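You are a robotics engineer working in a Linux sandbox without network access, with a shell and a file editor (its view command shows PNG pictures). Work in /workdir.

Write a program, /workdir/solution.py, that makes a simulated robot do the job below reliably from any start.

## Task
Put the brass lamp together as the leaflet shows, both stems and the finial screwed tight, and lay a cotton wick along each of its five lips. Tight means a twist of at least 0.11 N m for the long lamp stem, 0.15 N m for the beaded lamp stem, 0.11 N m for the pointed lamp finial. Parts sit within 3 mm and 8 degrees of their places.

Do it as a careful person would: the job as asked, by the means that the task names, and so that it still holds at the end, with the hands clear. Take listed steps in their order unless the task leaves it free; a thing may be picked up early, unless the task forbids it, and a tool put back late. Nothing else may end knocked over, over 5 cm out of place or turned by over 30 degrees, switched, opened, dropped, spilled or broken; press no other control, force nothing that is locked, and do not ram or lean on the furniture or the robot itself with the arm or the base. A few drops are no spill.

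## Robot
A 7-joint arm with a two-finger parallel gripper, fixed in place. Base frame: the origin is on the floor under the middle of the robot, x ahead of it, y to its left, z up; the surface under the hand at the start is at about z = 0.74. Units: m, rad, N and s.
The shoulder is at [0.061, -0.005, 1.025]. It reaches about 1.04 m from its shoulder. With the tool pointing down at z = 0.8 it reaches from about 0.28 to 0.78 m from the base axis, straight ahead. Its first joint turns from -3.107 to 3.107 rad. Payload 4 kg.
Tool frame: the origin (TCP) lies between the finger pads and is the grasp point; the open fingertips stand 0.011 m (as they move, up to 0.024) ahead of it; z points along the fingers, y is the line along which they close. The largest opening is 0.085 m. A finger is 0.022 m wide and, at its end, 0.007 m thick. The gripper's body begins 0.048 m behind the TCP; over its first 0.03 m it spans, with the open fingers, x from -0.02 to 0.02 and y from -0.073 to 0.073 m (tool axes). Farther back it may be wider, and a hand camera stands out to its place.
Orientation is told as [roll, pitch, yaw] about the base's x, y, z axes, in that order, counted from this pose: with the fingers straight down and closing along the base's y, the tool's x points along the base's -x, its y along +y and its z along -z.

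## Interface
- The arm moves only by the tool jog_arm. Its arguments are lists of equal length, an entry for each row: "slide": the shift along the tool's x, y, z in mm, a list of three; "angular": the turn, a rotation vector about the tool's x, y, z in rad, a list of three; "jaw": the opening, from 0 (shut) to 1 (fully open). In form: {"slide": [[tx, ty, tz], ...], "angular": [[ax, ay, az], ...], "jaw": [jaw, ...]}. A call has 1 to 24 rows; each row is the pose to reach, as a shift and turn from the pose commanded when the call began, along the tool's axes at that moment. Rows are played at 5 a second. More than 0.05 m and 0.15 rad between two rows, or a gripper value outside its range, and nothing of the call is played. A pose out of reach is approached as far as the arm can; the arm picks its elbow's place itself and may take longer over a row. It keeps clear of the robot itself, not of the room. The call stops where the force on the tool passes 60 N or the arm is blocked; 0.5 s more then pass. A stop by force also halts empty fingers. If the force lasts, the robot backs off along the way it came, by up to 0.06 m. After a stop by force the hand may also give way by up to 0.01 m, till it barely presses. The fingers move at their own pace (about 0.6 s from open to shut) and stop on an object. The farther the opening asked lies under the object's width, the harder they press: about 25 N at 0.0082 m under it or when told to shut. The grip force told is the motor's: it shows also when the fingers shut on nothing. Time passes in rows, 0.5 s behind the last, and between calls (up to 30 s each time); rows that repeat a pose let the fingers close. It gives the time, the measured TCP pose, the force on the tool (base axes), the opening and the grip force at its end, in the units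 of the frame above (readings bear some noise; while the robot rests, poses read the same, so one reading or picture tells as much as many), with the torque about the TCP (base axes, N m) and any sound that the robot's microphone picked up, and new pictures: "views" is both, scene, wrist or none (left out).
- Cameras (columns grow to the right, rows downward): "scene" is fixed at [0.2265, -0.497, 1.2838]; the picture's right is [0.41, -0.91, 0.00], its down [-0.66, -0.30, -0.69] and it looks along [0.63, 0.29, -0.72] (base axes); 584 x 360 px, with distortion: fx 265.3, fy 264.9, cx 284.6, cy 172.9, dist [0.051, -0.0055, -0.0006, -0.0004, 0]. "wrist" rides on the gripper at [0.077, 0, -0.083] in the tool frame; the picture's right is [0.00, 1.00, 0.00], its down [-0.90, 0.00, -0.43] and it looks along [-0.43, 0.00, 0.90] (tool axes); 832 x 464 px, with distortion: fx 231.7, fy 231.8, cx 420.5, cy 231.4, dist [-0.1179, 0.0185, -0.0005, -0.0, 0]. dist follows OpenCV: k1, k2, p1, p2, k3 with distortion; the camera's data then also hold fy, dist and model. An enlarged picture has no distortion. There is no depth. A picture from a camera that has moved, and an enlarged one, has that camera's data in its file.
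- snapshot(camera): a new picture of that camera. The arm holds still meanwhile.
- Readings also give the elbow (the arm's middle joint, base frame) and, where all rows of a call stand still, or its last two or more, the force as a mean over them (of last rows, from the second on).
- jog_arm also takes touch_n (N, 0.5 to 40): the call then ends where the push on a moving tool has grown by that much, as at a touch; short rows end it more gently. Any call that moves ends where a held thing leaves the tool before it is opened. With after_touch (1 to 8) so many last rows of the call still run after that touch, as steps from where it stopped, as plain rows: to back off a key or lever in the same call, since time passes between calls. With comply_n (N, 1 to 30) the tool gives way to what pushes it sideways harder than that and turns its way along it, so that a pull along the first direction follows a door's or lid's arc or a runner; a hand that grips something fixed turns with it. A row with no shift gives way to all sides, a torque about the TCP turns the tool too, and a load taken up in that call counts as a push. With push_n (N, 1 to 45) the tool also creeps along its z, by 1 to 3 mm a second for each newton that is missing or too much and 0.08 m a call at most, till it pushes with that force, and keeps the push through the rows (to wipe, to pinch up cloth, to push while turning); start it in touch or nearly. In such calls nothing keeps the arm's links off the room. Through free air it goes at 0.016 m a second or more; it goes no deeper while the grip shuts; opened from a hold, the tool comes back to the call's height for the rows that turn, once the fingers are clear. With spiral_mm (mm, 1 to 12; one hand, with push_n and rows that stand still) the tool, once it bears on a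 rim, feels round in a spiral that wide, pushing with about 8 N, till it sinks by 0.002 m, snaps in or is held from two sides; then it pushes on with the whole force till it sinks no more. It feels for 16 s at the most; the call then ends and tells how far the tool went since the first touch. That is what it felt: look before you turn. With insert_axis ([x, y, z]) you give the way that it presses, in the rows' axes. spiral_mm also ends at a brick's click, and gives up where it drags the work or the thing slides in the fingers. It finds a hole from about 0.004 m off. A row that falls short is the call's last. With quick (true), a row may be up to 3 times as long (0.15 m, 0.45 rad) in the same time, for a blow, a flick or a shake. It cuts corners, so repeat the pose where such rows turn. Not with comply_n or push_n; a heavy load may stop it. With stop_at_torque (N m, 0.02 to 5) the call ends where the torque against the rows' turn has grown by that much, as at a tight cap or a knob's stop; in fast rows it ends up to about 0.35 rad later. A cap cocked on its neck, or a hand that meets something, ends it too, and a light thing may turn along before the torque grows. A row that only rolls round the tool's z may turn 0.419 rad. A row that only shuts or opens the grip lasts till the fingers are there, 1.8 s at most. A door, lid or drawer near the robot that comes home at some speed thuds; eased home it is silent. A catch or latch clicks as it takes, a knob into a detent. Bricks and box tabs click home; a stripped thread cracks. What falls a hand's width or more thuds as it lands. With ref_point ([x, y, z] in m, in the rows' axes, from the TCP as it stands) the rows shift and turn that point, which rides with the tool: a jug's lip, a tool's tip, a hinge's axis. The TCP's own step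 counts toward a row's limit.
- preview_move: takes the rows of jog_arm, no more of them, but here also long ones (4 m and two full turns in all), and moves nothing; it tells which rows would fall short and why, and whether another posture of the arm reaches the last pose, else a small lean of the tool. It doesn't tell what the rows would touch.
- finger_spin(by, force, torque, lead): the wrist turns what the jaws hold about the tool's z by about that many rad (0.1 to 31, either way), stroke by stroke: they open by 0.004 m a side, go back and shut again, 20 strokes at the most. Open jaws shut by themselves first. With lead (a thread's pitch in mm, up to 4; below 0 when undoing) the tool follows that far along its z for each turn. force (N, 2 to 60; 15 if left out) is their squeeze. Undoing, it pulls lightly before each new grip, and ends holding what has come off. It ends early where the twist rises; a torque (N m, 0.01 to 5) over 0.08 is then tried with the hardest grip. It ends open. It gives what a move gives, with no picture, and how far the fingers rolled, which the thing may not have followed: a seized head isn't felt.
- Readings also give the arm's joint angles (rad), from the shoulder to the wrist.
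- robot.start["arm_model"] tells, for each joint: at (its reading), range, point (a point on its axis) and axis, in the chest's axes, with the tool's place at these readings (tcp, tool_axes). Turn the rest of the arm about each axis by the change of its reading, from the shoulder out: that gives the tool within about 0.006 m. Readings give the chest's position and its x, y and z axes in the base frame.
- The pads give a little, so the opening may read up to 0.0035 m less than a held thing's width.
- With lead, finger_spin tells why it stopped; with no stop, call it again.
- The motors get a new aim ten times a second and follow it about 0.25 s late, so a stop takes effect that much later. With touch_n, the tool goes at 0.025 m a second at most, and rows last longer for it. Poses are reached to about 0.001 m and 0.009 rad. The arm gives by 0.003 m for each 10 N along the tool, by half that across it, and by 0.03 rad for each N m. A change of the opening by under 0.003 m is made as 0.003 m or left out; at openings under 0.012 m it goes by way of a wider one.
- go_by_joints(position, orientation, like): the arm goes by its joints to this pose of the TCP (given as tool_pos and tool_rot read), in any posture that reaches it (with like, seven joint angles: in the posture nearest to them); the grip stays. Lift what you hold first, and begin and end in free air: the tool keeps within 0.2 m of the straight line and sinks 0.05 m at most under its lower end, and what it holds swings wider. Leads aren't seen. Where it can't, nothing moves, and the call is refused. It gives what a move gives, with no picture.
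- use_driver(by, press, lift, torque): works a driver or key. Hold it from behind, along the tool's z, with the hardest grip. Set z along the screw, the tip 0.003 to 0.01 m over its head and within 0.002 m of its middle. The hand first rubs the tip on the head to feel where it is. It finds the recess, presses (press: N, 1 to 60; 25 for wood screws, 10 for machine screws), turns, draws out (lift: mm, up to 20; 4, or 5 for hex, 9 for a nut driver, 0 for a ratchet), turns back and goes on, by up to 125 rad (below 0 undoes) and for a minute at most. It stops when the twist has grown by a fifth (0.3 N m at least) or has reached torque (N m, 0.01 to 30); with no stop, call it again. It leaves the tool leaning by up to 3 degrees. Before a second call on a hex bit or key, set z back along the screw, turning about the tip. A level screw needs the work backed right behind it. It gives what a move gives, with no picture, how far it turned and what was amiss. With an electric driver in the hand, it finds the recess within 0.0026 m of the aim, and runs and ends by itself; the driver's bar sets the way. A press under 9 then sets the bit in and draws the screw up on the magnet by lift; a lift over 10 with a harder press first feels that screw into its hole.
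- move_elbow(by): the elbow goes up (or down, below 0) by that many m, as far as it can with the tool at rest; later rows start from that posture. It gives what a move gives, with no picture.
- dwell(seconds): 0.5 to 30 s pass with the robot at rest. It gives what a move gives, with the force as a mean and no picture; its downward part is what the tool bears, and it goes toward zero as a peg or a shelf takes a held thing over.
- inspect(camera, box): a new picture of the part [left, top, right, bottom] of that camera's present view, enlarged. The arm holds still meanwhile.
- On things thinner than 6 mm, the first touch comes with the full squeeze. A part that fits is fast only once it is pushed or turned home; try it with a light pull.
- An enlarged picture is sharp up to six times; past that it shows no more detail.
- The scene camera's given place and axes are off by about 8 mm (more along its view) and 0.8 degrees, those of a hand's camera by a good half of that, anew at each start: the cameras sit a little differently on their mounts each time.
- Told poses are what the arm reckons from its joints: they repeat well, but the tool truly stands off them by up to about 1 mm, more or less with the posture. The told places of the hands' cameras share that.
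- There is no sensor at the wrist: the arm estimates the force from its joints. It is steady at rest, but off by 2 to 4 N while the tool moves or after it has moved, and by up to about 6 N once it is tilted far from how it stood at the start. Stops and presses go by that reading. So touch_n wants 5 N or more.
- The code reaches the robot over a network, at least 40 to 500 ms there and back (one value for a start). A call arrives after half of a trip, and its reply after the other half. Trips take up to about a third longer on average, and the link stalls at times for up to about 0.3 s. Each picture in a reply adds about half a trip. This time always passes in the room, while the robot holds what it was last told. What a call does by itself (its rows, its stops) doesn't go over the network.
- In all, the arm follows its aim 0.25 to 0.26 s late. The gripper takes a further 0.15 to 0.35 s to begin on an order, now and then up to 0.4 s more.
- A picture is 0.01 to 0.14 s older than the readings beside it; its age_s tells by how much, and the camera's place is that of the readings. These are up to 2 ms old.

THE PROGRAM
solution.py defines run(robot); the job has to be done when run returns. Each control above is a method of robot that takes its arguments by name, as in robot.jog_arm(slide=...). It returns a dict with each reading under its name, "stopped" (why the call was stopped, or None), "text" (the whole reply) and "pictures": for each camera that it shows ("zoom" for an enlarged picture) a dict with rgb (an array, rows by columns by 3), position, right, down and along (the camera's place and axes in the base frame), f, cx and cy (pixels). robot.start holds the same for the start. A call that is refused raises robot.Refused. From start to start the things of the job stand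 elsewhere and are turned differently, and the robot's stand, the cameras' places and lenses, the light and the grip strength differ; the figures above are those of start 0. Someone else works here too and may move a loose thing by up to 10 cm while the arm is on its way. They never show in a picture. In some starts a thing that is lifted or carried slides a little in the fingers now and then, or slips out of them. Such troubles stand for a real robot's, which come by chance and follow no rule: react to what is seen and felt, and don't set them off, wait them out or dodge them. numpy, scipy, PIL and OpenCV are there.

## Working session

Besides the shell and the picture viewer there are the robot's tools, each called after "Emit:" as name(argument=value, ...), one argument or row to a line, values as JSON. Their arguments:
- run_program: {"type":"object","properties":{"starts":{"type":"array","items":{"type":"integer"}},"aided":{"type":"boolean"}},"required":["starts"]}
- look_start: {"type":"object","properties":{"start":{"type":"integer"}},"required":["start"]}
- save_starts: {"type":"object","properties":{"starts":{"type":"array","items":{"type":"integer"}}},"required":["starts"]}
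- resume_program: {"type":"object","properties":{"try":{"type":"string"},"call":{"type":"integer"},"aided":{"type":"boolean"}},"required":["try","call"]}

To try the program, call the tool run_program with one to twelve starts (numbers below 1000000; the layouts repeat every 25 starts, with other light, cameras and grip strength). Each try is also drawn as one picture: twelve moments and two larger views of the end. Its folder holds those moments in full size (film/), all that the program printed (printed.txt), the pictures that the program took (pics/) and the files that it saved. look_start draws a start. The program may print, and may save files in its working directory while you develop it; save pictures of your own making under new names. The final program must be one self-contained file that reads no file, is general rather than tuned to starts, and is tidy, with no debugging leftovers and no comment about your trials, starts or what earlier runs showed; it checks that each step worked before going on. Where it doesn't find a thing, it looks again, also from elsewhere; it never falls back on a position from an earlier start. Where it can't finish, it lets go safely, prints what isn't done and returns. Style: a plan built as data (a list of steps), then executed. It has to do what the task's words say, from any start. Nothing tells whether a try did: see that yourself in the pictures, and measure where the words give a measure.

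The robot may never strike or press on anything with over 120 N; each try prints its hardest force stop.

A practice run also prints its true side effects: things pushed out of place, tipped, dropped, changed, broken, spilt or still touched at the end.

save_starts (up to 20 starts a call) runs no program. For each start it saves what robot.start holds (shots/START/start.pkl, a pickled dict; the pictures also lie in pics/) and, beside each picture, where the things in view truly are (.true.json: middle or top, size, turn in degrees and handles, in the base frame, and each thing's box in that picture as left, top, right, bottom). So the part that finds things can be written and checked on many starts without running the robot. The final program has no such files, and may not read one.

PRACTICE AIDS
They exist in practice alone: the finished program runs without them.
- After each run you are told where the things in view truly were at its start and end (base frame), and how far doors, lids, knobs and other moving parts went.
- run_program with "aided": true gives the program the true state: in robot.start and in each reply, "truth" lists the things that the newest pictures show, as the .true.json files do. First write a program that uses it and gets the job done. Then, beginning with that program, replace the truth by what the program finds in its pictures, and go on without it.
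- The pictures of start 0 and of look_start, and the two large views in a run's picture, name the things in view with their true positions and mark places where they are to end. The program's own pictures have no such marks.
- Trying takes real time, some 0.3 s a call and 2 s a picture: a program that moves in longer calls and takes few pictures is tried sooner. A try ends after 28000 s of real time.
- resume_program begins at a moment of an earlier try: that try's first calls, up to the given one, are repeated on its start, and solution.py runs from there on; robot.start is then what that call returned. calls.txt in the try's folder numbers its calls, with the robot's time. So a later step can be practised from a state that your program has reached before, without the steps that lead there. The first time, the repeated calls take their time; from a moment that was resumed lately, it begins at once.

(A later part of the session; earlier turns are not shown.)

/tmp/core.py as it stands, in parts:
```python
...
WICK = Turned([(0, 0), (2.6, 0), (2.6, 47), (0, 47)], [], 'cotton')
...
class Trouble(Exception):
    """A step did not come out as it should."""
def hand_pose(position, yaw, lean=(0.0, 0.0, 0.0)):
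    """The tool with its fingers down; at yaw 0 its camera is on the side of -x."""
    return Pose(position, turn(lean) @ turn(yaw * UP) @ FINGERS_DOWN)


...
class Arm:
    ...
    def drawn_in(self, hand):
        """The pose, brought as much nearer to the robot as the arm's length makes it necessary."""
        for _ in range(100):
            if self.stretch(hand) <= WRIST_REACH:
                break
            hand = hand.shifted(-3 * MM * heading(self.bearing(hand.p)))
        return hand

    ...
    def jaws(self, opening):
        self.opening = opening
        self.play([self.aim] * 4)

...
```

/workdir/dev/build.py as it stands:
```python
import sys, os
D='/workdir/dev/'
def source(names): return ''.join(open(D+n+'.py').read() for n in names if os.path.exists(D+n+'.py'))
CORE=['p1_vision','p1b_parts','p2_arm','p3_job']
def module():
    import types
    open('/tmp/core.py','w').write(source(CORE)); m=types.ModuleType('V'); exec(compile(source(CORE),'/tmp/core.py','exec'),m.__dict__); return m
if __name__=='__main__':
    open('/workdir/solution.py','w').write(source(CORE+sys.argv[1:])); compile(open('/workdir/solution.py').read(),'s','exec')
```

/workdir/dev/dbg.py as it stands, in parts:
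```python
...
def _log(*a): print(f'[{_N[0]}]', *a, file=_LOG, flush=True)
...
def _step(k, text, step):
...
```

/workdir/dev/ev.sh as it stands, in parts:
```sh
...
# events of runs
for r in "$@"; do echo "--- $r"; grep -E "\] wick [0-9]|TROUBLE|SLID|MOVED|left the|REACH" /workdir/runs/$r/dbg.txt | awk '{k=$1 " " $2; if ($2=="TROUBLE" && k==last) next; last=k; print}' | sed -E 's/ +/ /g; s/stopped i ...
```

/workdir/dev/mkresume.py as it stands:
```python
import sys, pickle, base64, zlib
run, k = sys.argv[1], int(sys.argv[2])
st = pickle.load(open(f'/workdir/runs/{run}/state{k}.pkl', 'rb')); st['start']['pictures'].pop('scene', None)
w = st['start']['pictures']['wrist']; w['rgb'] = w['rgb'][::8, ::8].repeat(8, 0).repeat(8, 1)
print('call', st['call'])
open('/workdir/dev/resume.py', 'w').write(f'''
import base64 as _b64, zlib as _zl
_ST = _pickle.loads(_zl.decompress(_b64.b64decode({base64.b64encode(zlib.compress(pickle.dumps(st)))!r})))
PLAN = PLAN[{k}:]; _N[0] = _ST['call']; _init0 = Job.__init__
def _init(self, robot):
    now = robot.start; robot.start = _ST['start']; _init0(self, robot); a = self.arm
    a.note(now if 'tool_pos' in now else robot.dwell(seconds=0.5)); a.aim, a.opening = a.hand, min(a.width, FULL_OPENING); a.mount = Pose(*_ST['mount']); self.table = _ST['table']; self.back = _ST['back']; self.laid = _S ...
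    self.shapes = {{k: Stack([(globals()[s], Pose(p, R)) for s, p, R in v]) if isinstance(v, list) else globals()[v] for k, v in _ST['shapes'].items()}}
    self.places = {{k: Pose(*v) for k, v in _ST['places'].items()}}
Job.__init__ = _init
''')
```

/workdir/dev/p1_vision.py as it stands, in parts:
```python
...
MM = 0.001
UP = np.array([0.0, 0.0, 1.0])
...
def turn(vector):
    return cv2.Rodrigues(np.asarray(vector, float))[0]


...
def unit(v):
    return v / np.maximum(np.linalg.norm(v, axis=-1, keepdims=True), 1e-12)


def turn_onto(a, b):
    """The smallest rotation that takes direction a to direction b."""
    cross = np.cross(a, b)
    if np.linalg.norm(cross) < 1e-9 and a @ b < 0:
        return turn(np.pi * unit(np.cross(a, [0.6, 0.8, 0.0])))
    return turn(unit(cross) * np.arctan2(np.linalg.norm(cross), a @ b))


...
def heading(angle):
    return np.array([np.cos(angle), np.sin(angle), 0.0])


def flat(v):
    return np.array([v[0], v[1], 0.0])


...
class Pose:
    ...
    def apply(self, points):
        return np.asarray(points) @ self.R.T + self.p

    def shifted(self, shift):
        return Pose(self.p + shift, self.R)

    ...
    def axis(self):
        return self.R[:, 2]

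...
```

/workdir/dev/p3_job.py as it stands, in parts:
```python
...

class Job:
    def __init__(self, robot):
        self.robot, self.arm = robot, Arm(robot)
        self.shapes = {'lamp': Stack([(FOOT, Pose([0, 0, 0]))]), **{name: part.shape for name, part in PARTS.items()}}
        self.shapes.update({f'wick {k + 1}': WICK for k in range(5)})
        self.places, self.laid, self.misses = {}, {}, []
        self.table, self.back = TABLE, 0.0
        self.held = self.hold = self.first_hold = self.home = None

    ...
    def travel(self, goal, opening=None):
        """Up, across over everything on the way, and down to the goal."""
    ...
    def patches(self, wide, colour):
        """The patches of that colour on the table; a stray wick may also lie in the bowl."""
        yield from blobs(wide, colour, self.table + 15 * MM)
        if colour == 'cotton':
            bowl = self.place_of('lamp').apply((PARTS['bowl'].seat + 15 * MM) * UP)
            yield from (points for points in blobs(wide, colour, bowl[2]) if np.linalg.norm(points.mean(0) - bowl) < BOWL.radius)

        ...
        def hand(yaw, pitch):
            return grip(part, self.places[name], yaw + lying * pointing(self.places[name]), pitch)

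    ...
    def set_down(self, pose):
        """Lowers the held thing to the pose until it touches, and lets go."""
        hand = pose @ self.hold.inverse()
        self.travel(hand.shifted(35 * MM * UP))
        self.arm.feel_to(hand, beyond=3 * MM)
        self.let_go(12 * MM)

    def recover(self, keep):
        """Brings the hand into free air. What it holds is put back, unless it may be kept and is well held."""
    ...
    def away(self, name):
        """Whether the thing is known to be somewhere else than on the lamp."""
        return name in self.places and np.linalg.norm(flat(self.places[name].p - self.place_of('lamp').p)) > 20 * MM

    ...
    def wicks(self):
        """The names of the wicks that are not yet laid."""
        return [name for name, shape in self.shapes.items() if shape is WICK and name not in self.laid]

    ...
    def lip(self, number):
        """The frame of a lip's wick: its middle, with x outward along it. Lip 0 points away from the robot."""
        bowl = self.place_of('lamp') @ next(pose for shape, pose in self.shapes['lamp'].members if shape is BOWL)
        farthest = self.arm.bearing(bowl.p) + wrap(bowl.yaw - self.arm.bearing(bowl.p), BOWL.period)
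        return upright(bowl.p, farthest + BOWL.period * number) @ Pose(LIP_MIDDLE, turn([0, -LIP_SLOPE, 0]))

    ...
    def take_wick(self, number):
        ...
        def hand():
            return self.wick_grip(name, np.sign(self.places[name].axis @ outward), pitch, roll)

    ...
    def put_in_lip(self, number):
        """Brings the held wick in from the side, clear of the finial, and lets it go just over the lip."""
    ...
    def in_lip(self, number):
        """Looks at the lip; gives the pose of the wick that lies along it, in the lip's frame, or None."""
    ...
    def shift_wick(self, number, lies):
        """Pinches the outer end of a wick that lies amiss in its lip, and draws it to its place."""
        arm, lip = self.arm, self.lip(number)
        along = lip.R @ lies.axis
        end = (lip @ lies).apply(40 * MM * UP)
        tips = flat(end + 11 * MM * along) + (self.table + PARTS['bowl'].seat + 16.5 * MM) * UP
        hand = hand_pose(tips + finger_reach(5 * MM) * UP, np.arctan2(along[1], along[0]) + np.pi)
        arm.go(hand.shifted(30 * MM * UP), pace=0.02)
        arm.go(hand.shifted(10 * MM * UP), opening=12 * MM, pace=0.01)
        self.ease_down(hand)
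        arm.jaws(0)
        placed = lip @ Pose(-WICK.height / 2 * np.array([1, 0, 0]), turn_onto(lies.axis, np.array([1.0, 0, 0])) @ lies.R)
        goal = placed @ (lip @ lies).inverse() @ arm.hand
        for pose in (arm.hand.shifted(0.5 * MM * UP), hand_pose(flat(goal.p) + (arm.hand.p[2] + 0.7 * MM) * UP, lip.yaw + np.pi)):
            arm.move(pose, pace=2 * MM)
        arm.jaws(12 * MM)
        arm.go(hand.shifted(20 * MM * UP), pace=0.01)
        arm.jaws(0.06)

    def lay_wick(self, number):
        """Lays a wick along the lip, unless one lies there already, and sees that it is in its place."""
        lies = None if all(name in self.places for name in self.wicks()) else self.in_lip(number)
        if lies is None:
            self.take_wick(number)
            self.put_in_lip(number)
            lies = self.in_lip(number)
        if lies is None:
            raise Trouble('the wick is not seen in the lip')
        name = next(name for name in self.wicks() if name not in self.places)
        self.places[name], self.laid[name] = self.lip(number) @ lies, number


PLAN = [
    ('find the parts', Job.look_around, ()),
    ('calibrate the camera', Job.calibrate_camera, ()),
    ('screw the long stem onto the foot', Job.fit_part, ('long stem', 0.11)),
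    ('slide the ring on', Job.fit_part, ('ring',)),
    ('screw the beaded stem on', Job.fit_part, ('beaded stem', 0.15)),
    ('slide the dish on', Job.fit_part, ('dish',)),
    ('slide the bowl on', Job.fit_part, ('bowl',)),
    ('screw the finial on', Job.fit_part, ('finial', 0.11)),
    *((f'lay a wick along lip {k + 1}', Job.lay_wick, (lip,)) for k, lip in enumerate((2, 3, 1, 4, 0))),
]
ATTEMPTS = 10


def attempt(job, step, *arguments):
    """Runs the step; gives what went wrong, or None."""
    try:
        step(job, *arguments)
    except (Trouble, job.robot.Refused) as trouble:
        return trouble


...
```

Emit:
resume_program(
  try="024_start8",
  call=220,
  aided=true,
)

```text
start 8: the program ran to its end; ended at 1356 s after 307 calls; force stops 0; side effects: none; picture: runs/031_start8/film.png
truly, at the start (base frame, m): lamp foot middle [0.65, -0.056, 0.765], turned -97.0 degrees; lamp ring middle [0.588, 0.238, 0.752], turned 93.0 degrees; round drip dish middle [0.54, -0.25, 0.757], turned 32.0 degrees; star oil bowl middle [0.715, -0.225, 0.761], turned -90.0 degrees; cotton wick middle [0.609, -0.353, 0.76], turned -90.0 degrees; long lamp stem middle [0.713, 0.134, 0.79], turned 93.0 degrees; beaded lamp stem middle [0.708, 0.244, 0.798], turned 93.0 degrees; pointed lamp finial middle [0.593, 0.128, 0.777], turned 93.0 degrees
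truly, at the end (base frame, m): lamp foot middle [0.65, -0.056, 0.765], turned -97.0 degrees; lamp ring middle [0.651, -0.056, 0.858], turned 41.0 degrees; round drip dish middle [0.65, -0.056, 0.931], turned 67.0 degrees; star oil bowl middle [0.653, -0.052, 0.953], turned -24.0 degrees; cotton wick middle [0.659, -0.092, 0.951], turned -78.0 degrees; cotton wick middle [0.667, -0.019, 0.952], turned 70.0 degrees; cotton wick middle [0.62, -0.074, 0.951], turned 26.0 degrees; cotton wick middle [0.624, -0.032, 0.951], turned -43.0 degrees; cotton wick middle [0.686, -0.059, 0.951], turned 178.0 degrees; long lamp stem middle [0.65, -0.056, 0.828], turned 132.0 degrees; beaded lamp stem middle [0.65, -0.056, 0.92], turned 42.0 degrees; pointed lamp finial middle [0.65, -0.056, 0.999], turned -139.0 degrees; lamp leaflet middle [0.915, -0.05, 0.873], turned -90.0 degrees; wick board middle [0.656, -0.275, 0.749], turned -90.0 degrees; lamp stem tray middle [0.65, 0.186, 0.746], turned -87.0 degrees
0 troubles;
```

```bash
cd /workdir; grep -E "SHIFT|\] wick [0-9]|TROUBLE|SLID|STOP|jaws 0.0" runs/031_start8/dbg.txt | sed -E "s/ +/ /g; s/stopped in row/row/; s/: the force on the tool changed by as much as was aske//; s/'t': [0-9.]+, //; s/'width.*//" | cut -c1-130
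```

```text
[241] jaws 0.0 -> 5.6 [ 700.5 -354.1 780.5]
[256] wick 2 [ 7.77 1.69 -1.2 ] [57.29 0.7 -0.4 ] true [ 7.8 0.91 -0.02]
[256] SHIFT
[261] jaws 0.0 -> 0.0 [593.7 -7.6 981.9]
[262] jog_arm STOP row 6: the held thing left the tool; the commanded pose is {'tool_pos': [0.5933, -0.0075, 0.9828], 'wrist_force
[269] wick 2 [ 3.68 0.34 -0.73] [56.82 -7.43 0.12] true [ 4.41 -0.53 0.56]
[269] SHIFT
[275] jaws 0.0 -> 5.3 [601.8 -7.3 979.9]
[283] wick 2 [-0.4 0.83 0.05] [57.29 -0.94 0.2 ] true [-0.88 0.36 0.46]
[293] jaws 0.0 -> 5.6 [ 655.4 -353.1 780.6]
[313] wick 3 [-3.87 1.62 0.55] [57.29 0.03 0.98] true [-4.56 1.13 0.08]
[313] SHIFT
[318] jaws 0.0 -> 0.0 [597.6 -87.8 982. ]
[326] wick 3 [-4.04 1.31 0.35] [57.24 -2.54 0.99] true [-4.11 1.07 -0. ]
[326] SHIFT
[332] jaws 0.0 -> 0.0 [597.2 -88.3 981. ]
[334] jog_arm STOP row 4: the held thing left the tool; the commanded pose is {'tool_pos': [0.5947, -0.0906, 0.9816], 'wrist_force
[340] wick 3 [-4.16 1.33 0.58] [57.18 -3.6 0.83] true [-3.95 0.84 -0.03]
[351] jaws 0.0 -> 5.6 [ 609.8 -354.3 780.8]
[369] wick 1 [ 2.56 -1.57 -0.49] [57.04 5.47 0.44] true [ 4.15 -2.02 0.61]
[369] SHIFT
[376] jaws 0.0 -> 0.0 [676.6 6.5 981.9]
[378] jog_arm STOP row 3: the held thing left the tool; the commanded pose is {'tool_pos': [0.6774, 0.0041, 0.9824], 'wrist_force'
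[384] wick 1 [ 2.04 0. -0.41] [57.17 3.82 0.71] true [ 3.4 -0.2 -0.28]
[384] SHIFT
[393] jaws 0.0 -> 0.0 [677.4 6.1 982.1]
[395] jog_arm STOP row 1: the held thing left the tool; the commanded pose is {'tool_pos': [0.6772, 0.0061, 0.9825], 'wrist_force'
[401] wick 1 [ 1.48 -0.38 -0.41] [57.18 3.57 0.69] true [ 2.47 -0.74 -0.12]
[411] jaws 0.0 -> 5.6 [ 563.7 -355. 780.8]
[427] wick 4 [-1.9 -1.09 0.45] [57.24 -2.69 -0.01] true [-3.52 -0.66 -0.1 ]
[427] SHIFT
[432] jaws 0.0 -> 3.2 [ 661.4 -120.5 979.7]
[440] wick 4 [-1.38 0.47 0.14] [57.3 -0.14 0.28] true [-2.21 0.82 0.69]
[440] SHIFT
[445] jaws 0.0 -> 0.0 [ 664.4 -119.4 981.1]
[447] jog_arm STOP row 4: the held thing left the tool; the commanded pose is {'tool_pos': [0.6646, -0.121, 0.9813], 'wrist_force'
[453] wick 4 [-1.46 0.71 0.23] [57.3 -0.26 0.36] true [-2.3 1.26 -0.31]
[462] jaws 0.0 -> 5.6 [ 744.1 -352.8 781.2]
[465] SLID cotton wick [ 3.37 -0.83 20.91] tilt 16 by [-0.12 -1.93 0.58] z 1066 dt 7.3
[481] wick 0 [-3.25 -1.86 0.35] [57.3 0.11 0.71] true [-3.2 -0.79 -0.16]
[481] SHIFT
[489] jaws 0.0 -> 0.0 [712.5 -65.2 981.4]
[491] jog_arm STOP row 3: the held thing left the tool; the commanded pose is {'tool_pos': [0.715, -0.0643, 0.9818], 'wrist_force'
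[497] wick 0 [-3.86 0.25 0.33] [57.13 4.27 0.84] true [-3.32 1.6 -0.14]
[497] SHIFT
[502] jaws 0.0 -> 0.0 [712.7 -61.7 981.1]
[503] jog_arm STOP row 4: the held thing left the tool; the commanded pose is {'tool_pos': [0.7132, -0.0621, 0.9813], 'wrist_force
[510] wick 0 [-3.88 0.44 0.31] [57.16 3.86 0.98] true [-3.45 1.22 -0.12]
[513] wick 0 [-3.91 0.44 0.34] [57.16 3.89 0.81] true [-3.41 1.24 -0.12]
[516] wick 1 [ 0.67 -0.1 -0.23] [57.19 3.53 0.83] true [ 2.04 0.38 -0.04]
[519] wick 2 [-2.86 0.64 0.3 ] [57.29 -0.87 0.67] true [-3.07 -0.6 -0.18]
[524] wick 3 [-3.97 0.22 0.57] [57.17 -3.77 0.82] true [-3.8 0.22 -0.06]
[527] wick 4 [-1.84 0.75 0.23] [57.3 0.19 0.4 ] true [-2.38 1.13 -0.3 ]
```

```bash
cd /workdir; python3 - <<'E'
s=open('/workdir/dev/p3_job.py').read()
def rep(a,b):
    global s
    assert a in s, a
    s=s.replace(a,b)
rep("PARTS['bowl'].seat + 16.5 * MM) * UP","PARTS['bowl'].seat + 15 * MM) * UP")
rep("end = (lip @ lies).apply(40 * MM * UP)","end = (lip @ lies).apply(40.5 * MM * UP)")
rep("if shape is WICK and name not in self.laid]","if shape is WICK and name not in self.laid.values()]")
a=s.index("    def lay_wick(self"); b=s.index("PLAN = [")
s=s[:a]+'''    def lay_wick(self, number):
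        """Lays a wick along the lip, unless one lies there already; gives its pose in the lip's frame."""
        self.places.pop(self.laid.pop(number, None), None)
        lies = None if all(name in self.places for name in self.wicks()) else self.in_lip(number)
        if lies is None:
            self.take_wick(number)
            self.put_in_lip(number)
            lies = self.in_lip(number)
        while lies and amiss(lies) and lies.apply(WICK.middle)[0] > -2.5 * MM and self.shifts.count(number) < 3:
            self.shifts.append(number)
            self.shift_wick(number, lies)
            lies = self.in_lip(number)
        if lies is None:
            raise Trouble('the wick is not seen in the lip')
        self.laid[number] = next(name for name in self.wicks() if name not in self.places)
        self.places[self.laid[number]] = self.lip(number) @ lies
        return lies

    def look_over(self):
        """Sees once more that every wick lies in its place, and takes the hand away."""
        off = sum(amiss(self.lay_wick(number)) for number in range(5))
        self.travel(hand_pose([0.4, self.places['lamp'].p[1], self.table + 0.36], np.pi))
        if off:
            raise Trouble(f'{off} of the wicks lie off their places')


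'''+s[b:]
rep("for k, lip in enumerate((2, 3, 1, 4, 0))),\n","for k, lip in enumerate((2, 3, 1, 4, 0))),\n    ('see that every wick lies in its place', Job.look_over, ()),\n")
rep("self.places, self.laid, self.misses = {}, {}, []","self.places, self.laid, self.misses, self.shifts = {}, {}, [], []")
rep('''class Job:''','''def amiss(lies):
    """Whether a wick, at that pose in its lip's frame, is off its place."""
    return np.linalg.norm(lies.apply(WICK.middle)) > 3 * MM or lies.axis[0] < np.cos(np.radians(8))


class Job:''')
open('/workdir/dev/p3_job.py','w').write(s)
E
cat > dev/wdrop.py <<'E'
import random as _rnd
_OUT = []
def _wdrop(job, k):
    arm = job.arm
    if not job.wicks(): return
    job.take_wick(2); name = job.held; lamp = job.places['lamp'].p; _rnd.seed(int(arm.hand.p[0] * 1e5) + k)
    kind = ['rack', 'bowl', 'way', 'rack', 'near'][k % 5]; u = _rnd.uniform
    start = arm.hand
    if kind == 'rack': goal = start.p + [u(-0.01, 0.01), u(-0.01, 0.03), u(0.02, 0.15)]
    elif kind == 'way': goal = flat(start.p + u(0.1, 0.6) * (lamp - start.p)) + 1.08 * UP
    else: goal = flat(lamp) + (u(0.03, 0.06) if kind == 'bowl' else u(0.06, 0.1)) * heading(u(1.5, 4.8)) + 1.075 * UP
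    goal = arm.drawn_in(Pose(goal, turn(u(-0.7, 0.7) * (kind != 'rack') * UP) @ start.R))
    (arm.go if kind == 'rack' else job.travel)(goal)
    arm.jaws(12 * MM); job.held = None; job.robot.dwell(seconds=2)
    others = {n: 10 + i for i, n in enumerate(job.wicks()) if n != name}
    for n, i in others.items(): job.laid[i] = n
    job.recover(False); res = 'FAIL'
    for a in range(4):
        t = attempt(job, Job.take_wick, 2)
        if t is None: res = f'ok{a}'; break
        _log('   retry', t); job.recover(False)
        if 'not found' in str(t) and a: break
    where = job.home if res != 'FAIL' else job.places.get(name)
    _OUT.append((kind, res)); _log('RESULT', kind, res, *(((where.apply(WICK.middle) - lamp) * 1000, 'slope %.0f' % (57.3 * where.axis[2])) if where else ()))
    for n, i in others.items(): del job.laid[i]
    if res == 'FAIL': job.laid[30 + k] = name
    elif k < 5: job.set_down(Pose([0.42 + 0.02 * k, -0.2, job.table + 3 * MM], turn([np.pi / 2, 0, 0])).shifted([0, 0.0235, 0]) if False else Pose([0.42, -0.2, job.table + 3 * MM], job.home.R if abs(job.home.axis[2]) < 0.1 else turn_onto(job.home.axis, unit(flat(job.home.axis))) @ job.home.R).shifted([0, -0.06 * (k - 2), 0]))
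    else: job.travel(arm.drawn_in(hand_pose([0.4, 0.3, 0.9], np.pi))); arm.jaws(0.02); job.held = None; job.shapes.pop(name)
PLAN = [(f'd{k}', _step(20 + k, f'd{k}', _wdrop), (k,)) for k in range(10)]
ATTEMPTS = 3
E
for r in 024_start6 024_start7 024_start9 024_start10 024_start11; do python3 dev/mkresume.py $r 8; done;  python3 dev/mkresume.py 024_start10 8; python3 dev/build.py dbg resume wdrop
```

```text
call 212
call 208
call 266
call 227
call 262
call 227
```

```bash
cd /workdir; ls; ls dev; wc -l dev/p1_vision.py dev/p1b_parts.py dev/p2_arm.py dev/p3_job.py; cat dev/build.py; cat dev/wdrop.py
```

```text
dev
pics
runs
shots
solution.py
start0
base.py
build.py
cam.py
creep.py
dbg.py
dragtest.py
droptest.py
ev.sh
fitprof.py
lateral.py
m.pkl
m9.pkl
mislay.py
mkresume.py
mont.py
p1_vision.py
p1b_parts.py
p2_arm.py
p3_job.py
p3_job_v1.py
p3_job_v2.py
prof.py
repick.py
resume.py
siftba.py
t1.py
t2.py
tools.py
wdrop.py
wicktest.py
  532 dev/p1_vision.py
   20 dev/p1b_parts.py
  161 dev/p2_arm.py
  613 dev/p3_job.py
 1326 total
import sys, os
D='/workdir/dev/'
def source(names): return ''.join(open(D+n+'.py').read() for n in names if os.path.exists(D+n+'.py'))
CORE=['p1_vision','p1b_parts','p2_arm','p3_job']
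def module():
    import types
    open('/tmp/core.py','w').write(source(CORE)); m=types.ModuleType('V'); exec(compile(source(CORE),'/tmp/core.py','exec'),m.__dict__); return m
if __name__=='__main__':
    open('/workdir/solution.py','w').write(source(CORE+sys.argv[1:])); compile(open('/workdir/solution.py').read(),'s','exec')
import random as _rnd
_OUT = []
def _wdrop(job, k):
    arm = job.arm
    if not job.wicks(): return
    job.take_wick(2); name = job.held; lamp = job.places['lamp'].p; _rnd.seed(int(arm.hand.p[0] * 1e5) + k)
    kind = ['rack', 'bowl', 'way', 'rack', 'near'][k % 5]; u = _rnd.uniform
    start = arm.hand
    if kind == 'rack': goal = start.p + [u(-0.01, 0.01), u(-0.01, 0.03), u(0.02, 0.15)]
    elif kind == 'way': goal = flat(start.p + u(0.1, 0.6) * (lamp - start.p)) + 1.08 * UP
    else: goal = flat(lamp) + (u(0.03, 0.06) if kind == 'bowl' else u(0.06, 0.1)) * heading(u(1.5, 4.8)) + 1.075 * UP
    goal = arm.drawn_in(Pose(goal, turn(u(-0.7, 0.7) * (kind != 'rack') * UP) @ start.R))
    (arm.go if kind == 'rack' else job.travel)(goal)
    arm.jaws(12 * MM); job.held = None; job.robot.dwell(seconds=2)
    others = {n: 10 + i for i, n in enumerate(job.wicks()) if n != name}
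    for n, i in others.items(): job.laid[i] = n
    job.recover(False); res = 'FAIL'
    for a in range(4):
        t = attempt(job, Job.take_wick, 2)
        if t is None: res = f'ok{a}'; break
        _log('   retry', t); job.recover(False)
        if 'not found' in str(t) and a: break
    where = job.home if res != 'FAIL' else job.places.get(name)
    _OUT.append((kind, res)); _log('RESULT', kind, res, *(((where.apply(WICK.middle) - lamp) * 1000, 'slope %.0f' % (57.3 * where.axis[2])) if where else ()))
    for n, i in others.items(): del job.laid[i]
    if res == 'FAIL': job.laid[30 + k] = name
    elif k < 5: job.set_down(Pose([0.42 + 0.02 * k, -0.2, job.table + 3 * MM], turn([np.pi / 2, 0, 0])).shifted([0, 0.0235, 0]) if False else Pose([0.42, -0.2, job.table + 3 * MM], job.home.R if abs(job.home.axis[2]) < 0.1 else turn_onto(job.home.axis, unit(flat(job.home.axis))) @ job.home.R).shifted([0, -0.06 * (k - 2), 0]))
    else: job.travel(arm.drawn_in(hand_pose([0.4, 0.3, 0.9], np.pi))); arm.jaws(0.02); job.held = None; job.shapes.pop(name)
PLAN = [(f'd{k}', _step(20 + k, f'd{k}', _wdrop), (k,)) for k in range(10)]
ATTEMPTS = 3
```

```bash
cd /workdir; cat dev/p3_job.py | sed -n 1,420p
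```

```text
# ---------------------------------------------------------------- the job

# Heights: of the part's seat over the table, of the thread it runs down, and, over its own underside, of the
# place where the pads press it and of the lowest place that the fingertips may reach.
Part = namedtuple('Part', 'shape seat thread pinch tips width')
PARTS = {
    'long stem': Part(LONG_STEM, seat=42 * MM, thread=3.7 * MM, pinch=50 * MM, tips=32 * MM, width=30 * MM),
    'ring': Part(RING, seat=110 * MM, thread=0, pinch=8 * MM, tips=2.2 * MM, width=56 * MM),
    'beaded stem': Part(BEADED_STEM, seat=126 * MM, thread=3.7 * MM, pinch=52 * MM, tips=39 * MM, width=28 * MM),
    'dish': Part(DISH, seat=182 * MM, thread=0, pinch=13 * MM, tips=6.5 * MM, width=23 * MM),
    'bowl': Part(BOWL, seat=200 * MM, thread=0, pinch=21 * MM, tips=15 * MM, width=23 * MM),
    'finial': Part(FINIAL, seat=226 * MM, thread=7 * MM, pinch=26 * MM, tips=14 * MM, width=27 * MM),
}
THREAD_PITCH = 1.25 * MM
RACK_HEIGHT = 21 * MM
LIP_SLOPE = 0.17
LIP_MIDDLE = np.array([39.3, 0, 12.3]) * MM
LEAFLET_LEAN = 0.33
LYING, SLANT = 0.7, 0.6
STATIONS = [(0.58, 0.0, 0.0), (0.56, -0.25, 0.0), (0.56, 0.25, 0.0), (0.40, 0.0, 0.0), (0.55, -0.1, 1.4), (0.55, 0.1, -1.4),
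            (0.38, -0.3, 0.7), (0.38, 0.3, -0.7)]
YAWS = np.arange(36) * np.pi / 18


def hand_spheres(opening):
    """Middles (tool frame) and radii of spheres that cover the gripper and its camera."""
    side, tip = opening / 2 / MM, finger_reach(opening) / MM
    half = [(0, side + 2, tip - 11, 11), (0, side + 5, 0, 13), (0, side + 10, -20, 18), (0, side + 16, -40, 22),
            (0, 48, -65, 26), (77, 25, -90, 28)]
    spheres = np.array(half + [(x, -y, z, r) for x, y, z, r in half]
                       + [(0, 0, -95, 45), (0, 0, -150, 50), (0, 0, -220, 50), (45, 0, -100, 30)]) * MM
    return spheres[:, :3], spheres[:, 3]


def box_round(shape, pose, margin):
    """Points that take in the shape at the pose, with a margin."""
    points = pose.apply(np.vstack(shape.patches))
    return np.vstack([points + margin * heading(k * np.pi / 2) for k in range(4)])


def upright(position, yaw=0.0):
    return Pose(position, turn(yaw * UP))


def grip(part, pose, yaw, pitch):
    """The hand that takes the part at that yaw about its axis, with the fingers pitched against the axis."""
    R = turn_onto(UP, pose.axis) @ turn(yaw * UP) @ FINGERS_DOWN @ turn([0, pitch, 0])
    if pose.tilt < LYING:
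        pinch, up, room = pose.apply(part.pinch * UP), pose.axis, part.pinch - part.tips
    else:
        pinch, up, room = pose.apply(part.shape.middle), UP, 11 * MM
    bite = (room - 11 * MM * abs(up @ R[:, 0])) / -(up @ R[:, 2])
    return Pose(pinch + R[:, 2] * (bite - finger_reach(part.width)), R)


def pointing(pose):
    """The heading of a lying thing's axis."""
    return np.arctan2(pose.axis[1], pose.axis[0])


def amiss(lies):
    """Whether a wick, at that pose in its lip's frame, is off its place."""
    return np.linalg.norm(lies.apply(WICK.middle)) > 3 * MM or lies.axis[0] < np.cos(np.radians(8))


class Job:
    def __init__(self, robot):
        self.robot, self.arm = robot, Arm(robot)
        self.shapes = {'lamp': Stack([(FOOT, Pose([0, 0, 0]))]), **{name: part.shape for name, part in PARTS.items()}}
        self.shapes.update({f'wick {k + 1}': WICK for k in range(5)})
        self.places, self.laid, self.misses, self.shifts = {}, {}, [], []
        self.table, self.back = TABLE, 0.0
        self.held = self.hold = self.first_hold = self.home = None

    # ---- getting about

    def obstacles(self, *but):
        clouds = [pose.apply(np.vstack(self.shapes[name].patches)) for name, pose in self.places.items() if name not in but]
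        return np.vstack(clouds + [[[0, 0, 0]]])

    def judge(self, opening, *but):
        """A cost for hand poses: it grows near things, the table, the leaflet behind them and the arm's limits."""
        arm, things = self.arm, cKDTree(self.obstacles(*but))
        middles, radii = hand_spheres(opening)

        def cost(hand):
            spheres, wrist = hand.apply(middles), arm.wrist_angle(hand)
            height = spheres[:, 2] - self.table
            room = np.min(np.minimum.reduce([things.query(spheres)[0], self.back + LEAFLET_LEAN * height - spheres[:, 0],
                                             np.where(radii > 20 * MM, height + 15 * MM, 1.0)]) - radii)
            tried = sum(abs(hand.R[:, 1] @ miss.R[:, 1]) ** 4 for miss in self.misses if np.linalg.norm(hand.p - miss.p) < 0.03)
            return (100 * max(0.025 - room, 0) + arm.strain(hand) + tried
                    + 0.1 * abs(wrist) + 0.05 * abs(wrist - arm.reply['joint angles'][6]))

        return cost

    def hang(self, hand):
        """How far the gripper and its load reach down under the TCP."""
        middles, radii = hand_spheres(self.arm.opening)
        load = self.hold.apply(np.vstack(self.shapes[self.held].patches)) if self.held else middles
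        return max(np.max(radii - middles @ hand.R[2]), np.max(-load @ hand.R[2]))

    def travel(self, goal, opening=None):
        """Up, across over everything on the way, and down to the goal."""
        arm = self.arm
        points, way = self.obstacles(), flat(goal.p - arm.hand.p)
        if np.linalg.norm(way) < 10 * MM and np.linalg.norm(turn_vector(goal.R @ arm.hand.R.T)) < 0.2:
            return arm.go(goal, opening=opening)
        nearest = arm.hand.p + np.clip((points - arm.hand.p) @ way / (way @ way + 1e-9), 0, 1)[:, None] * way
        near = np.linalg.norm((points - nearest)[:, :2], axis=1) < 0.15
        unseen = max(0.112, 0 if 'lamp' in self.places else self.shapes['lamp'].height)
        level = np.max(points[near, 2], initial=self.table + unseen) + 0.02 + max(self.hang(arm.hand), self.hang(goal))
        rise, cross = (hand.shifted(UP * max(level - hand.p[2], 0)) for hand in (arm.hand, goal))
        arm.go(arm.drawn_in(rise), arm.drawn_in(cross), goal, opening=opening)

    # ---- finding things

    def survey(self, *wanted, enough=all):
        """Looks over the table, from one station after another, until the wanted things are found."""
        arm = self.arm
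        for x, y, swing in STATIONS:
            station = hand_pose([x, y, self.table], arm.bearing([x, y, 0]) + np.pi + swing)
            height = max(0.35, self.shapes['lamp'].height + self.hang(station) + 0.025)
            self.travel(arm.drawn_in(station.shifted(height * UP)), None if self.held else FULL_OPENING)
            wide = arm.look()
            for colour in {self.shapes[name].colour for name in wanted}:
                for points in self.patches(wide, colour):
                    self.identify(wide, points, colour)
            if enough(name in self.places for name in wanted):
                return
        raise Trouble('not found: ' + ', '.join(name for name in wanted if name not in self.places))

    def patches(self, wide, colour):
        """The patches of that colour on the table; a stray wick may also lie in the bowl."""
        yield from blobs(wide, colour, self.table + 15 * MM)
        if colour == 'cotton':
            bowl = self.place_of('lamp').apply((PARTS['bowl'].seat + 15 * MM) * UP)
            yield from (points for points in blobs(wide, colour, bowl[2]) if np.linalg.norm(points.mean(0) - bowl) < BOWL.radius)

    def identify(self, wide, points, colour):
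        """Takes a closer look at a patch of colour that is not accounted for, and notes what lies there."""
        missing = {shape: name for name, shape in self.shapes.items()
                   if shape.colour == colour and name not in self.places and name != self.held}.values()
        known = [(self.shapes[name], pose) for name, pose in self.places.items() if self.shapes[name].colour == colour]
        if (not missing or not 0.3 < np.linalg.norm(points.mean(0)[:2]) < 0.95
                or screened(points, wide.camera.p, known + self.screens()).mean() > 0.6):
            return
        view = self.arm.zoom(np.vstack([points + 20 * MM * heading(k * np.pi / 2) for k in range(4)]))
        ranked = sorted(((score, name, pose) for name in missing for score, pose in guesses(view, self.shapes[name], points)),
                        key=lambda guess: -guess[0])
        fits = [(name, locate(view, self.shapes[name], pose, 4 * MM, self.screens()))
                for score, name, pose in ranked[:4] if score > max(0.45, ranked[0][0] - 0.2)]
        for name, found in sorted(fits, key=lambda entry: (0.35 - entry[1].quality) * entry[1].count):
            shape = self.shapes[name]
            middle = found.pose.apply(shape.middle)
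            apart = all(np.linalg.norm((pose.apply(other.middle) - middle) * [1, 1, 0.15])
                        > 0.7 * (other.radius + shape.radius) + 3 * MM for other, pose in known)
            if believed(view, shape, found) and apart and name not in self.places:
                self.places[name] = found.pose
                self.back = max(self.back, middle[0] + shape.radius + 15 * MM)

    def screens(self):
        return [(self.shapes[self.held], self.arm.hand @ self.hold)] if self.held else []

    def place_of(self, name):
        if name not in self.places:
            self.survey(name)
        return self.places[name]

    def sight(self, name, reach=15 * MM):
        """Measures anew where the thing is, from where the hand stands; forgets it if it is no longer there."""
        shape, pose = self.shapes[name], self.places.pop(name)
        view = self.arm.zoom(box_round(shape, pose, reach))
        found = locate(view, shape, pose, reach)
        if not believed(view, shape, found):
            raise Trouble(f'the {name} is not where it was')
        self.places[name] = found.pose
        return view

    def measure(self, name, hand, rise, opening):
        """Comes down to the given rise over the grip, and fixes the thing's place from two pictures on the way."""
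        arm, shape = self.arm, self.shapes[name]
        high = hand().shifted(rise + 30 * MM * UP)
        asides = [arm.drawn_in(high.shifted(side * 50 * MM * flat(high.R[:, 1]))) for side in (1, -1)]
        self.travel(min(asides, key=self.judge(opening)), opening)
        far = self.sight(name, 25 * MM)
        first = self.places[name].apply(shape.middle)
        arm.go(arm.drawn_in(hand().shifted(rise + 30 * MM * UP)), hand().shifted(rise))
        near = self.sight(name, 10 * MM)
        pose, second = self.places[name], self.places[name].apply(shape.middle)
        starts = pose.shifted(crossing(near.camera.p, second, far.camera.p, first) - second), pose
        found = best_of(fit([near, far], shape, start, [4 * MM] * 3 + [0.1, 0.1, 0.2], 2 * MM) for start in starts)
        if found.quality < FAIR or np.linalg.norm(found.pose.apply(shape.middle) - first) > 20 * MM:
            raise Trouble(f'the {name} has moved')
        self.places[name] = levelled([near, far], shape, found).pose

    def look_around(self):
        self.survey('lamp', *PARTS)

    def calibrate_camera(self):
        """Finds how the hand camera sits on its mount, from pictures of the foot taken all round it."""
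        arm, views = self.arm, []
        for ahead, left, up, wrist, lean in [(0, 0.1, 0.23, 2.0, 0), (0, -0.1, 0.23, 2.0, 0), (0, 0, 0.16, 2.0, 0),
                                             (0, 0, 0.16, 0.7, 0), (0, 0, 0.16, -0.7, 0), (0, 0, 0.16, -2.0, 0),
                                             (0, 0.06, 0.17, -1.6, -0.35), (0, -0.06, 0.17, -1.6, 0.35),
                                             (-0.06, 0, 0.17, -1.6, 0.35j), (0, -0.05, 0.16, -1.6, 0)]:
            position = self.place_of('lamp').p + [ahead, left, up]
            self.travel(arm.drawn_in(hand_pose(position, arm.bearing(position) + np.pi + wrist, [lean.real, -lean.imag, 0])))
            view = self.sight('lamp')
            views.append((view, self.places['lamp']))
        pose = Pose(np.median([own.p for _, own in views], axis=0))
        for _ in range(3):
            arm.mount, pose = calibrate(views, FOOT, pose, arm.mount)
            for view, _ in views:
                view.camera = view.told @ arm.mount
            views = [(view, fit([view], FOOT, pose, [4 * MM] * 3 + [0.003, 0.003, 0]).pose) for view, _ in views]
        if max(np.linalg.norm(flat(own.p - pose.p)) for _, own in views) > 1 * MM:
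            arm.mount = Pose([0, 0, 0])
            raise Trouble('the pictures of the foot do not agree')
        self.places['lamp'], self.table = pose, pose.p[2]

    # ---- taking, holding and letting go

    def close_on(self, name, width, tolerance):
        """Shuts the fingers on the thing and lifts it a little."""
        arm, opening = self.arm, self.arm.opening
        arm.jaws(0)
        if abs(arm.width - width) > tolerance:
            self.misses.append(arm.hand)
            arm.jaws(opening)
            raise Trouble(f'the fingers did not close on the {name}')
        self.held, self.home = name, self.places.pop(name)
        self.hold = self.first_hold = arm.hand.inverse() @ self.home
        arm.go(arm.hand.shifted(UP * 30 * MM), pace=0.01)

    def reach_round(self, name, hand, rise):
        """Brings the open fingers down round the part."""
        arm = self.arm
        arm.settle(hand.shifted(rise))
        if not arm.feel_to(hand, force=8, pace=5 * MM):
            self.misses.append(hand)
            raise Trouble(f'the fingers met something on their way to the {name}')
        arm.settle(hand)

    def pick(self, name, choices):
        """Takes the part with the best of the (yaw, pitch) choices; a lying part's yaws count from its heading."""
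        arm, part = self.arm, PARTS[name]
        opening, lying = part.width + 13 * MM, self.places[name].tilt > LYING
        rise = 45 * MM * UP if lying else self.places[name].axis * (part.shape.height - part.tips + 16 * MM)
        cost = self.judge(opening, name)

        def hand(yaw, pitch):
            return grip(part, self.places[name], yaw + lying * pointing(self.places[name]), pitch)

        choice = min(choices, key=lambda c: cost(hand(*c)) + arm.strain(hand(*c).shifted(rise)) + 2 * np.arccos(-hand(*c).axis[2]))
        self.measure(name, lambda: hand(*choice), rise, opening)
        self.reach_round(name, hand(*choice), rise)
        self.close_on(name, part.width, 4 * MM)
        self.check_hold()

    def stand_up(self, name):
        """Sets a fallen part on its base, on the table before the lamp; if need be it is first laid there to suit the arm."""
        part, lamp = PARTS[name], self.place_of('lamp').p
        cost, things = self.judge(part.width + 13 * MM, name), cKDTree(self.obstacles(name)[:, :2])
        spots = [np.array([x, lamp[1] + y, self.table]) for x in (0.38, 0.42) for y in (-0.1, 0, 0.1)]

        def slanted(pose):
            return cost(grip(part, pose, pointing(pose), -SLANT))

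        def resting(pose):
            """The pose at each spot and yaw, with the cost of leaving the held part there."""
            for spot, yaw in itertools.product(spots, YAWS):
                turned = upright([0, 0, 0], yaw) @ pose
                lowest = turned.apply(np.vstack(part.shape.patches))[:, 2].min()
                there = turned.shifted(spot - flat(turned.apply(part.shape.middle)) - lowest * UP)
                yield cost(there @ self.hold.inverse()) + 50 * max(0.1 - things.query(spot[:2])[0], 0), there

        if slanted(self.places[name]) > 1.5:
            self.pick(name, [(yaw, side * np.pi / 2 + lean) for yaw, side in ((0, -1), (np.pi, 1)) for lean in np.arange(-4, 5) * 0.1])
            self.set_down(min(resting(self.home), key=lambda entry: entry[0] + slanted(entry[1]))[1])
        self.pick(name, [(0, -SLANT)])
        self.set_down(min(resting(Pose([0, 0, 0])), key=lambda entry: entry[0])[1])

    def take(self, name):
        if self.place_of(name).tilt > LYING:
            self.stand_up(name)
        self.pick(name, itertools.product(YAWS, np.arange(-8, 9) * 0.05))

    def check_hold(self):
        """Measures how the held part sits in the fingers."""
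        arm, part = self.arm, PARTS[self.held]
        shape, pose, pinch = part.shape, arm.hand @ self.hold, part.pinch * UP
        view = arm.zoom(np.vstack([box_round(shape, pose.shifted(-drop * UP), 8 * MM) for drop in (0, 15 * MM)]))
        across, swivel = arm.hand.R[:, 0], pose.axis if shape.period else arm.hand.R[:, 1]
        slides = sorted(itertools.product(range(13), (0, -1, 1), range(-3, 4)), key=np.linalg.norm)
        fits = (fit([view], shape, nudged(pose, np.r_[3 * MM * (aside * across - drop * UP), 0.08 * swing * swivel], pinch),
                    [4 * MM, 0.5 * MM, 4 * MM, 0.03, 0.1, 0.1], axes=arm.hand.R) for drop, aside, swing in slides)
        found = best_of(itertools.islice(fits, 14))
        if found.quality < 0.6:
            found = best_of(itertools.chain([found], fits))
        if found.quality < FAIR:
            raise Trouble(f'the {self.held} is not seen in the fingers')
        self.hold = arm.hand.inverse() @ found.pose
        if np.linalg.norm(self.hold.apply(pinch) - self.first_hold.apply(pinch)) > 5 * MM:
            raise Trouble(f'the {self.held} has slid in the fingers')

    def let_go(self, gap):
        """Opens the fingers by the gap and draws them up clear of what they held."""
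        arm, name = self.arm, self.held
        self.places[name], self.held = arm.hand @ self.hold, None
        arm.jaws(min(arm.width + gap, FULL_OPENING))
        top = self.places[name].apply(np.vstack(self.shapes[name].patches))[:, 2].max()
        arm.go(arm.drawn_in(arm.hand.shifted(UP * (top + 35 * MM - arm.hand.p[2]))), pace=0.012)

    def set_down(self, pose):
        """Lowers the held thing to the pose until it touches, and lets go."""
        hand = pose @ self.hold.inverse()
        self.travel(hand.shifted(35 * MM * UP))
        self.arm.feel_to(hand, beyond=3 * MM)
        self.let_go(12 * MM)

    def recover(self, keep):
        """Brings the hand into free air. What it holds is put back, unless it may be kept and is well held."""
        arm = self.arm
        if self.held:
            arm.jaws(0)
            if arm.width < 2 * MM:
                self.held = None
            elif not (keep and self.held in PARTS and self.home.tilt < LYING and attempt(self, Job.check_hold) is None):
                return self.set_down(self.home)
        arm.move(arm.drawn_in(arm.hand.shifted(UP * np.clip(self.table + 0.35 - arm.hand.p[2], 0, 60 * MM))), pace=0.012)

    # ---- building

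    def sight_lamp(self, *screens):
        """Measures anew where the top of the lamp stands; forgets the lamp if it is no longer there."""
        lamp, pose = self.shapes['lamp'], self.places.pop('lamp')
        view = self.arm.zoom(np.vstack([box_round(*thing, 5 * MM) for thing in ((lamp, pose), *screens)]))
        spread, top = [3 * MM, 3 * MM, 0.3 * MM, 0.002, 0.002, 0.1], lamp.height * UP
        swings = sorted(np.arange(-0.6, 0.62, 0.06), key=abs) if lamp.period else [0]
        found = best_of((fit([view], lamp, pose @ upright([0, 0, 0], swing), spread, 2 * MM, [*screens, *self.screens()], top)
                         for swing in swings), 0.68)
        if found.quality < 0.38:
            raise Trouble('the lamp is not where it was')
        self.places['lamp'] = upright(flat(found.pose.apply(top)) + self.table * UP, found.pose.yaw if lamp.period else 0)
        return view

    def put_on(self, name):
        """Lowers the held part over the stud until it rests on its seat or on the start of its thread."""
        arm, part, stud = self.arm, PARTS[name], self.shapes['lamp'].height

        def hand_for(yaw, height):
            return upright(self.places['lamp'].p + height * UP, yaw) @ self.hold.inverse()

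        def aside(yaw):
            hand = hand_for(yaw, stud + 25 * MM)
            return arm.drawn_in(hand.shifted(-75 * MM * unit(flat(hand.R[:, 0]))))

        lip = arm.bearing(self.place_of('lamp').p)
        cost = self.judge(arm.width, 'lamp')
        yaw = min(lip + np.arange(5) * BOWL.period if part.shape.period else YAWS,
                  key=lambda yaw: cost(hand_for(yaw, stud + 25 * MM)) + cost(hand_for(yaw, part.seat)))
        self.travel(aside(yaw))
        self.check_hold()
        self.sight_lamp()
        arm.go(hand_for(yaw, stud + 25 * MM), hand_for(yaw, stud + 10 * MM), pace=0.02)
        self.check_hold()
        arm.settle(hand_for(yaw, stud + 5 * MM), self.hold.p)
        arm.feel_to(hand_for(yaw, part.seat + part.thread), beyond=5 * MM, pace=1.5 * MM)
        self.check_hold()
        off = (arm.hand @ self.hold).p - self.places['lamp'].p - (part.seat + part.thread) * UP
        if abs(off[2]) > 2.5 * MM or np.linalg.norm(flat(off)) > 1.8 * MM:
            raise Trouble(f'the {name} does not go onto the stud')
        self.let_go(12 * MM)

    def on_stud(self, name):
        """Looks at the lamp aslant; gives the part's pose on it, over its seat, or None if it is not there."""
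        arm, part, lamp = self.arm, PARTS[name], self.place_of('lamp')
        seat = lamp.p + part.seat * UP
        expected = self.places.pop(name, Pose(seat))
        level = self.table + max(self.shapes['lamp'].height, part.seat + part.shape.height) + 40 * MM
        hands = [hand_pose(flat(lamp.p) + level * UP - 40 * MM * heading(yaw), yaw) for yaw in YAWS]
        self.travel(arm.drawn_in(min(hands, key=self.judge(FULL_OPENING))), FULL_OPENING)
        view = self.sight_lamp((part.shape, expected))
        seat = self.places['lamp'].p + part.seat * UP
        swings = sorted(np.arange(-0.6, 0.62, 0.08), key=abs) if part.shape.period else [0]
        found = best_of(fit([view], part.shape, upright(seat + rise * UP, expected.yaw + swing),
                            [0.4 * MM, 0.4 * MM, 5 * MM, 0.01, 0.01, 0.1])
                        for swing in swings for rise in (0, 3.5 * MM, 7 * MM))
        return found.pose.shifted(-seat) if found.quality > FAIR else None

    def tighten(self, name, gap, twist_needed):
        """Spins the part down the gap to its seat, until it takes well over the twist that is needed."""
        arm, part = self.arm, PARTS[name]
        pose = self.places[name] = Pose(self.places['lamp'].p + UP * (part.seat + gap))
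        opening, rise = part.width + 13 * MM, UP * (part.shape.height - part.tips + 10 * MM)
        hand = min((grip(part, pose, yaw, 0) for yaw in YAWS), key=self.judge(opening, name, 'lamp'))
        self.travel(arm.drawn_in(hand.shifted(rise)), opening)
        self.reach_round(name, hand, rise)
        spare, tight = -2 * np.pi * gap / THREAD_PITCH, False
        while not tight and spare < 30:
            torque = twist_needed + (0.16 if spare < 8 else 0.08)
            reply = arm.note(self.robot.finger_spin(by=24, force=15, torque=torque, lead=THREAD_PITCH / MM))
            arm.aim, arm.opening = arm.hand, arm.width
            spare += max(reply['fingers rolled'], 2)
            tight = 'rose to the torque' in (reply['stopped'] or '')
        arm.go(arm.drawn_in(arm.hand.shifted(rise)), pace=0.012)
        if not tight:
            raise Trouble(f'the {name} does not come tight')

    def fit_part(self, name, twist_needed=0.0):
        """Puts the part on the lamp, unless it is on the stud already, and screws it tight if it has a thread."""
        part = PARTS[name]
        sits = None if self.held or self.away(name) else self.on_stud(name)
        if sits is None:
            if not self.held:
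                self.take(name)
            self.put_on(name)
```

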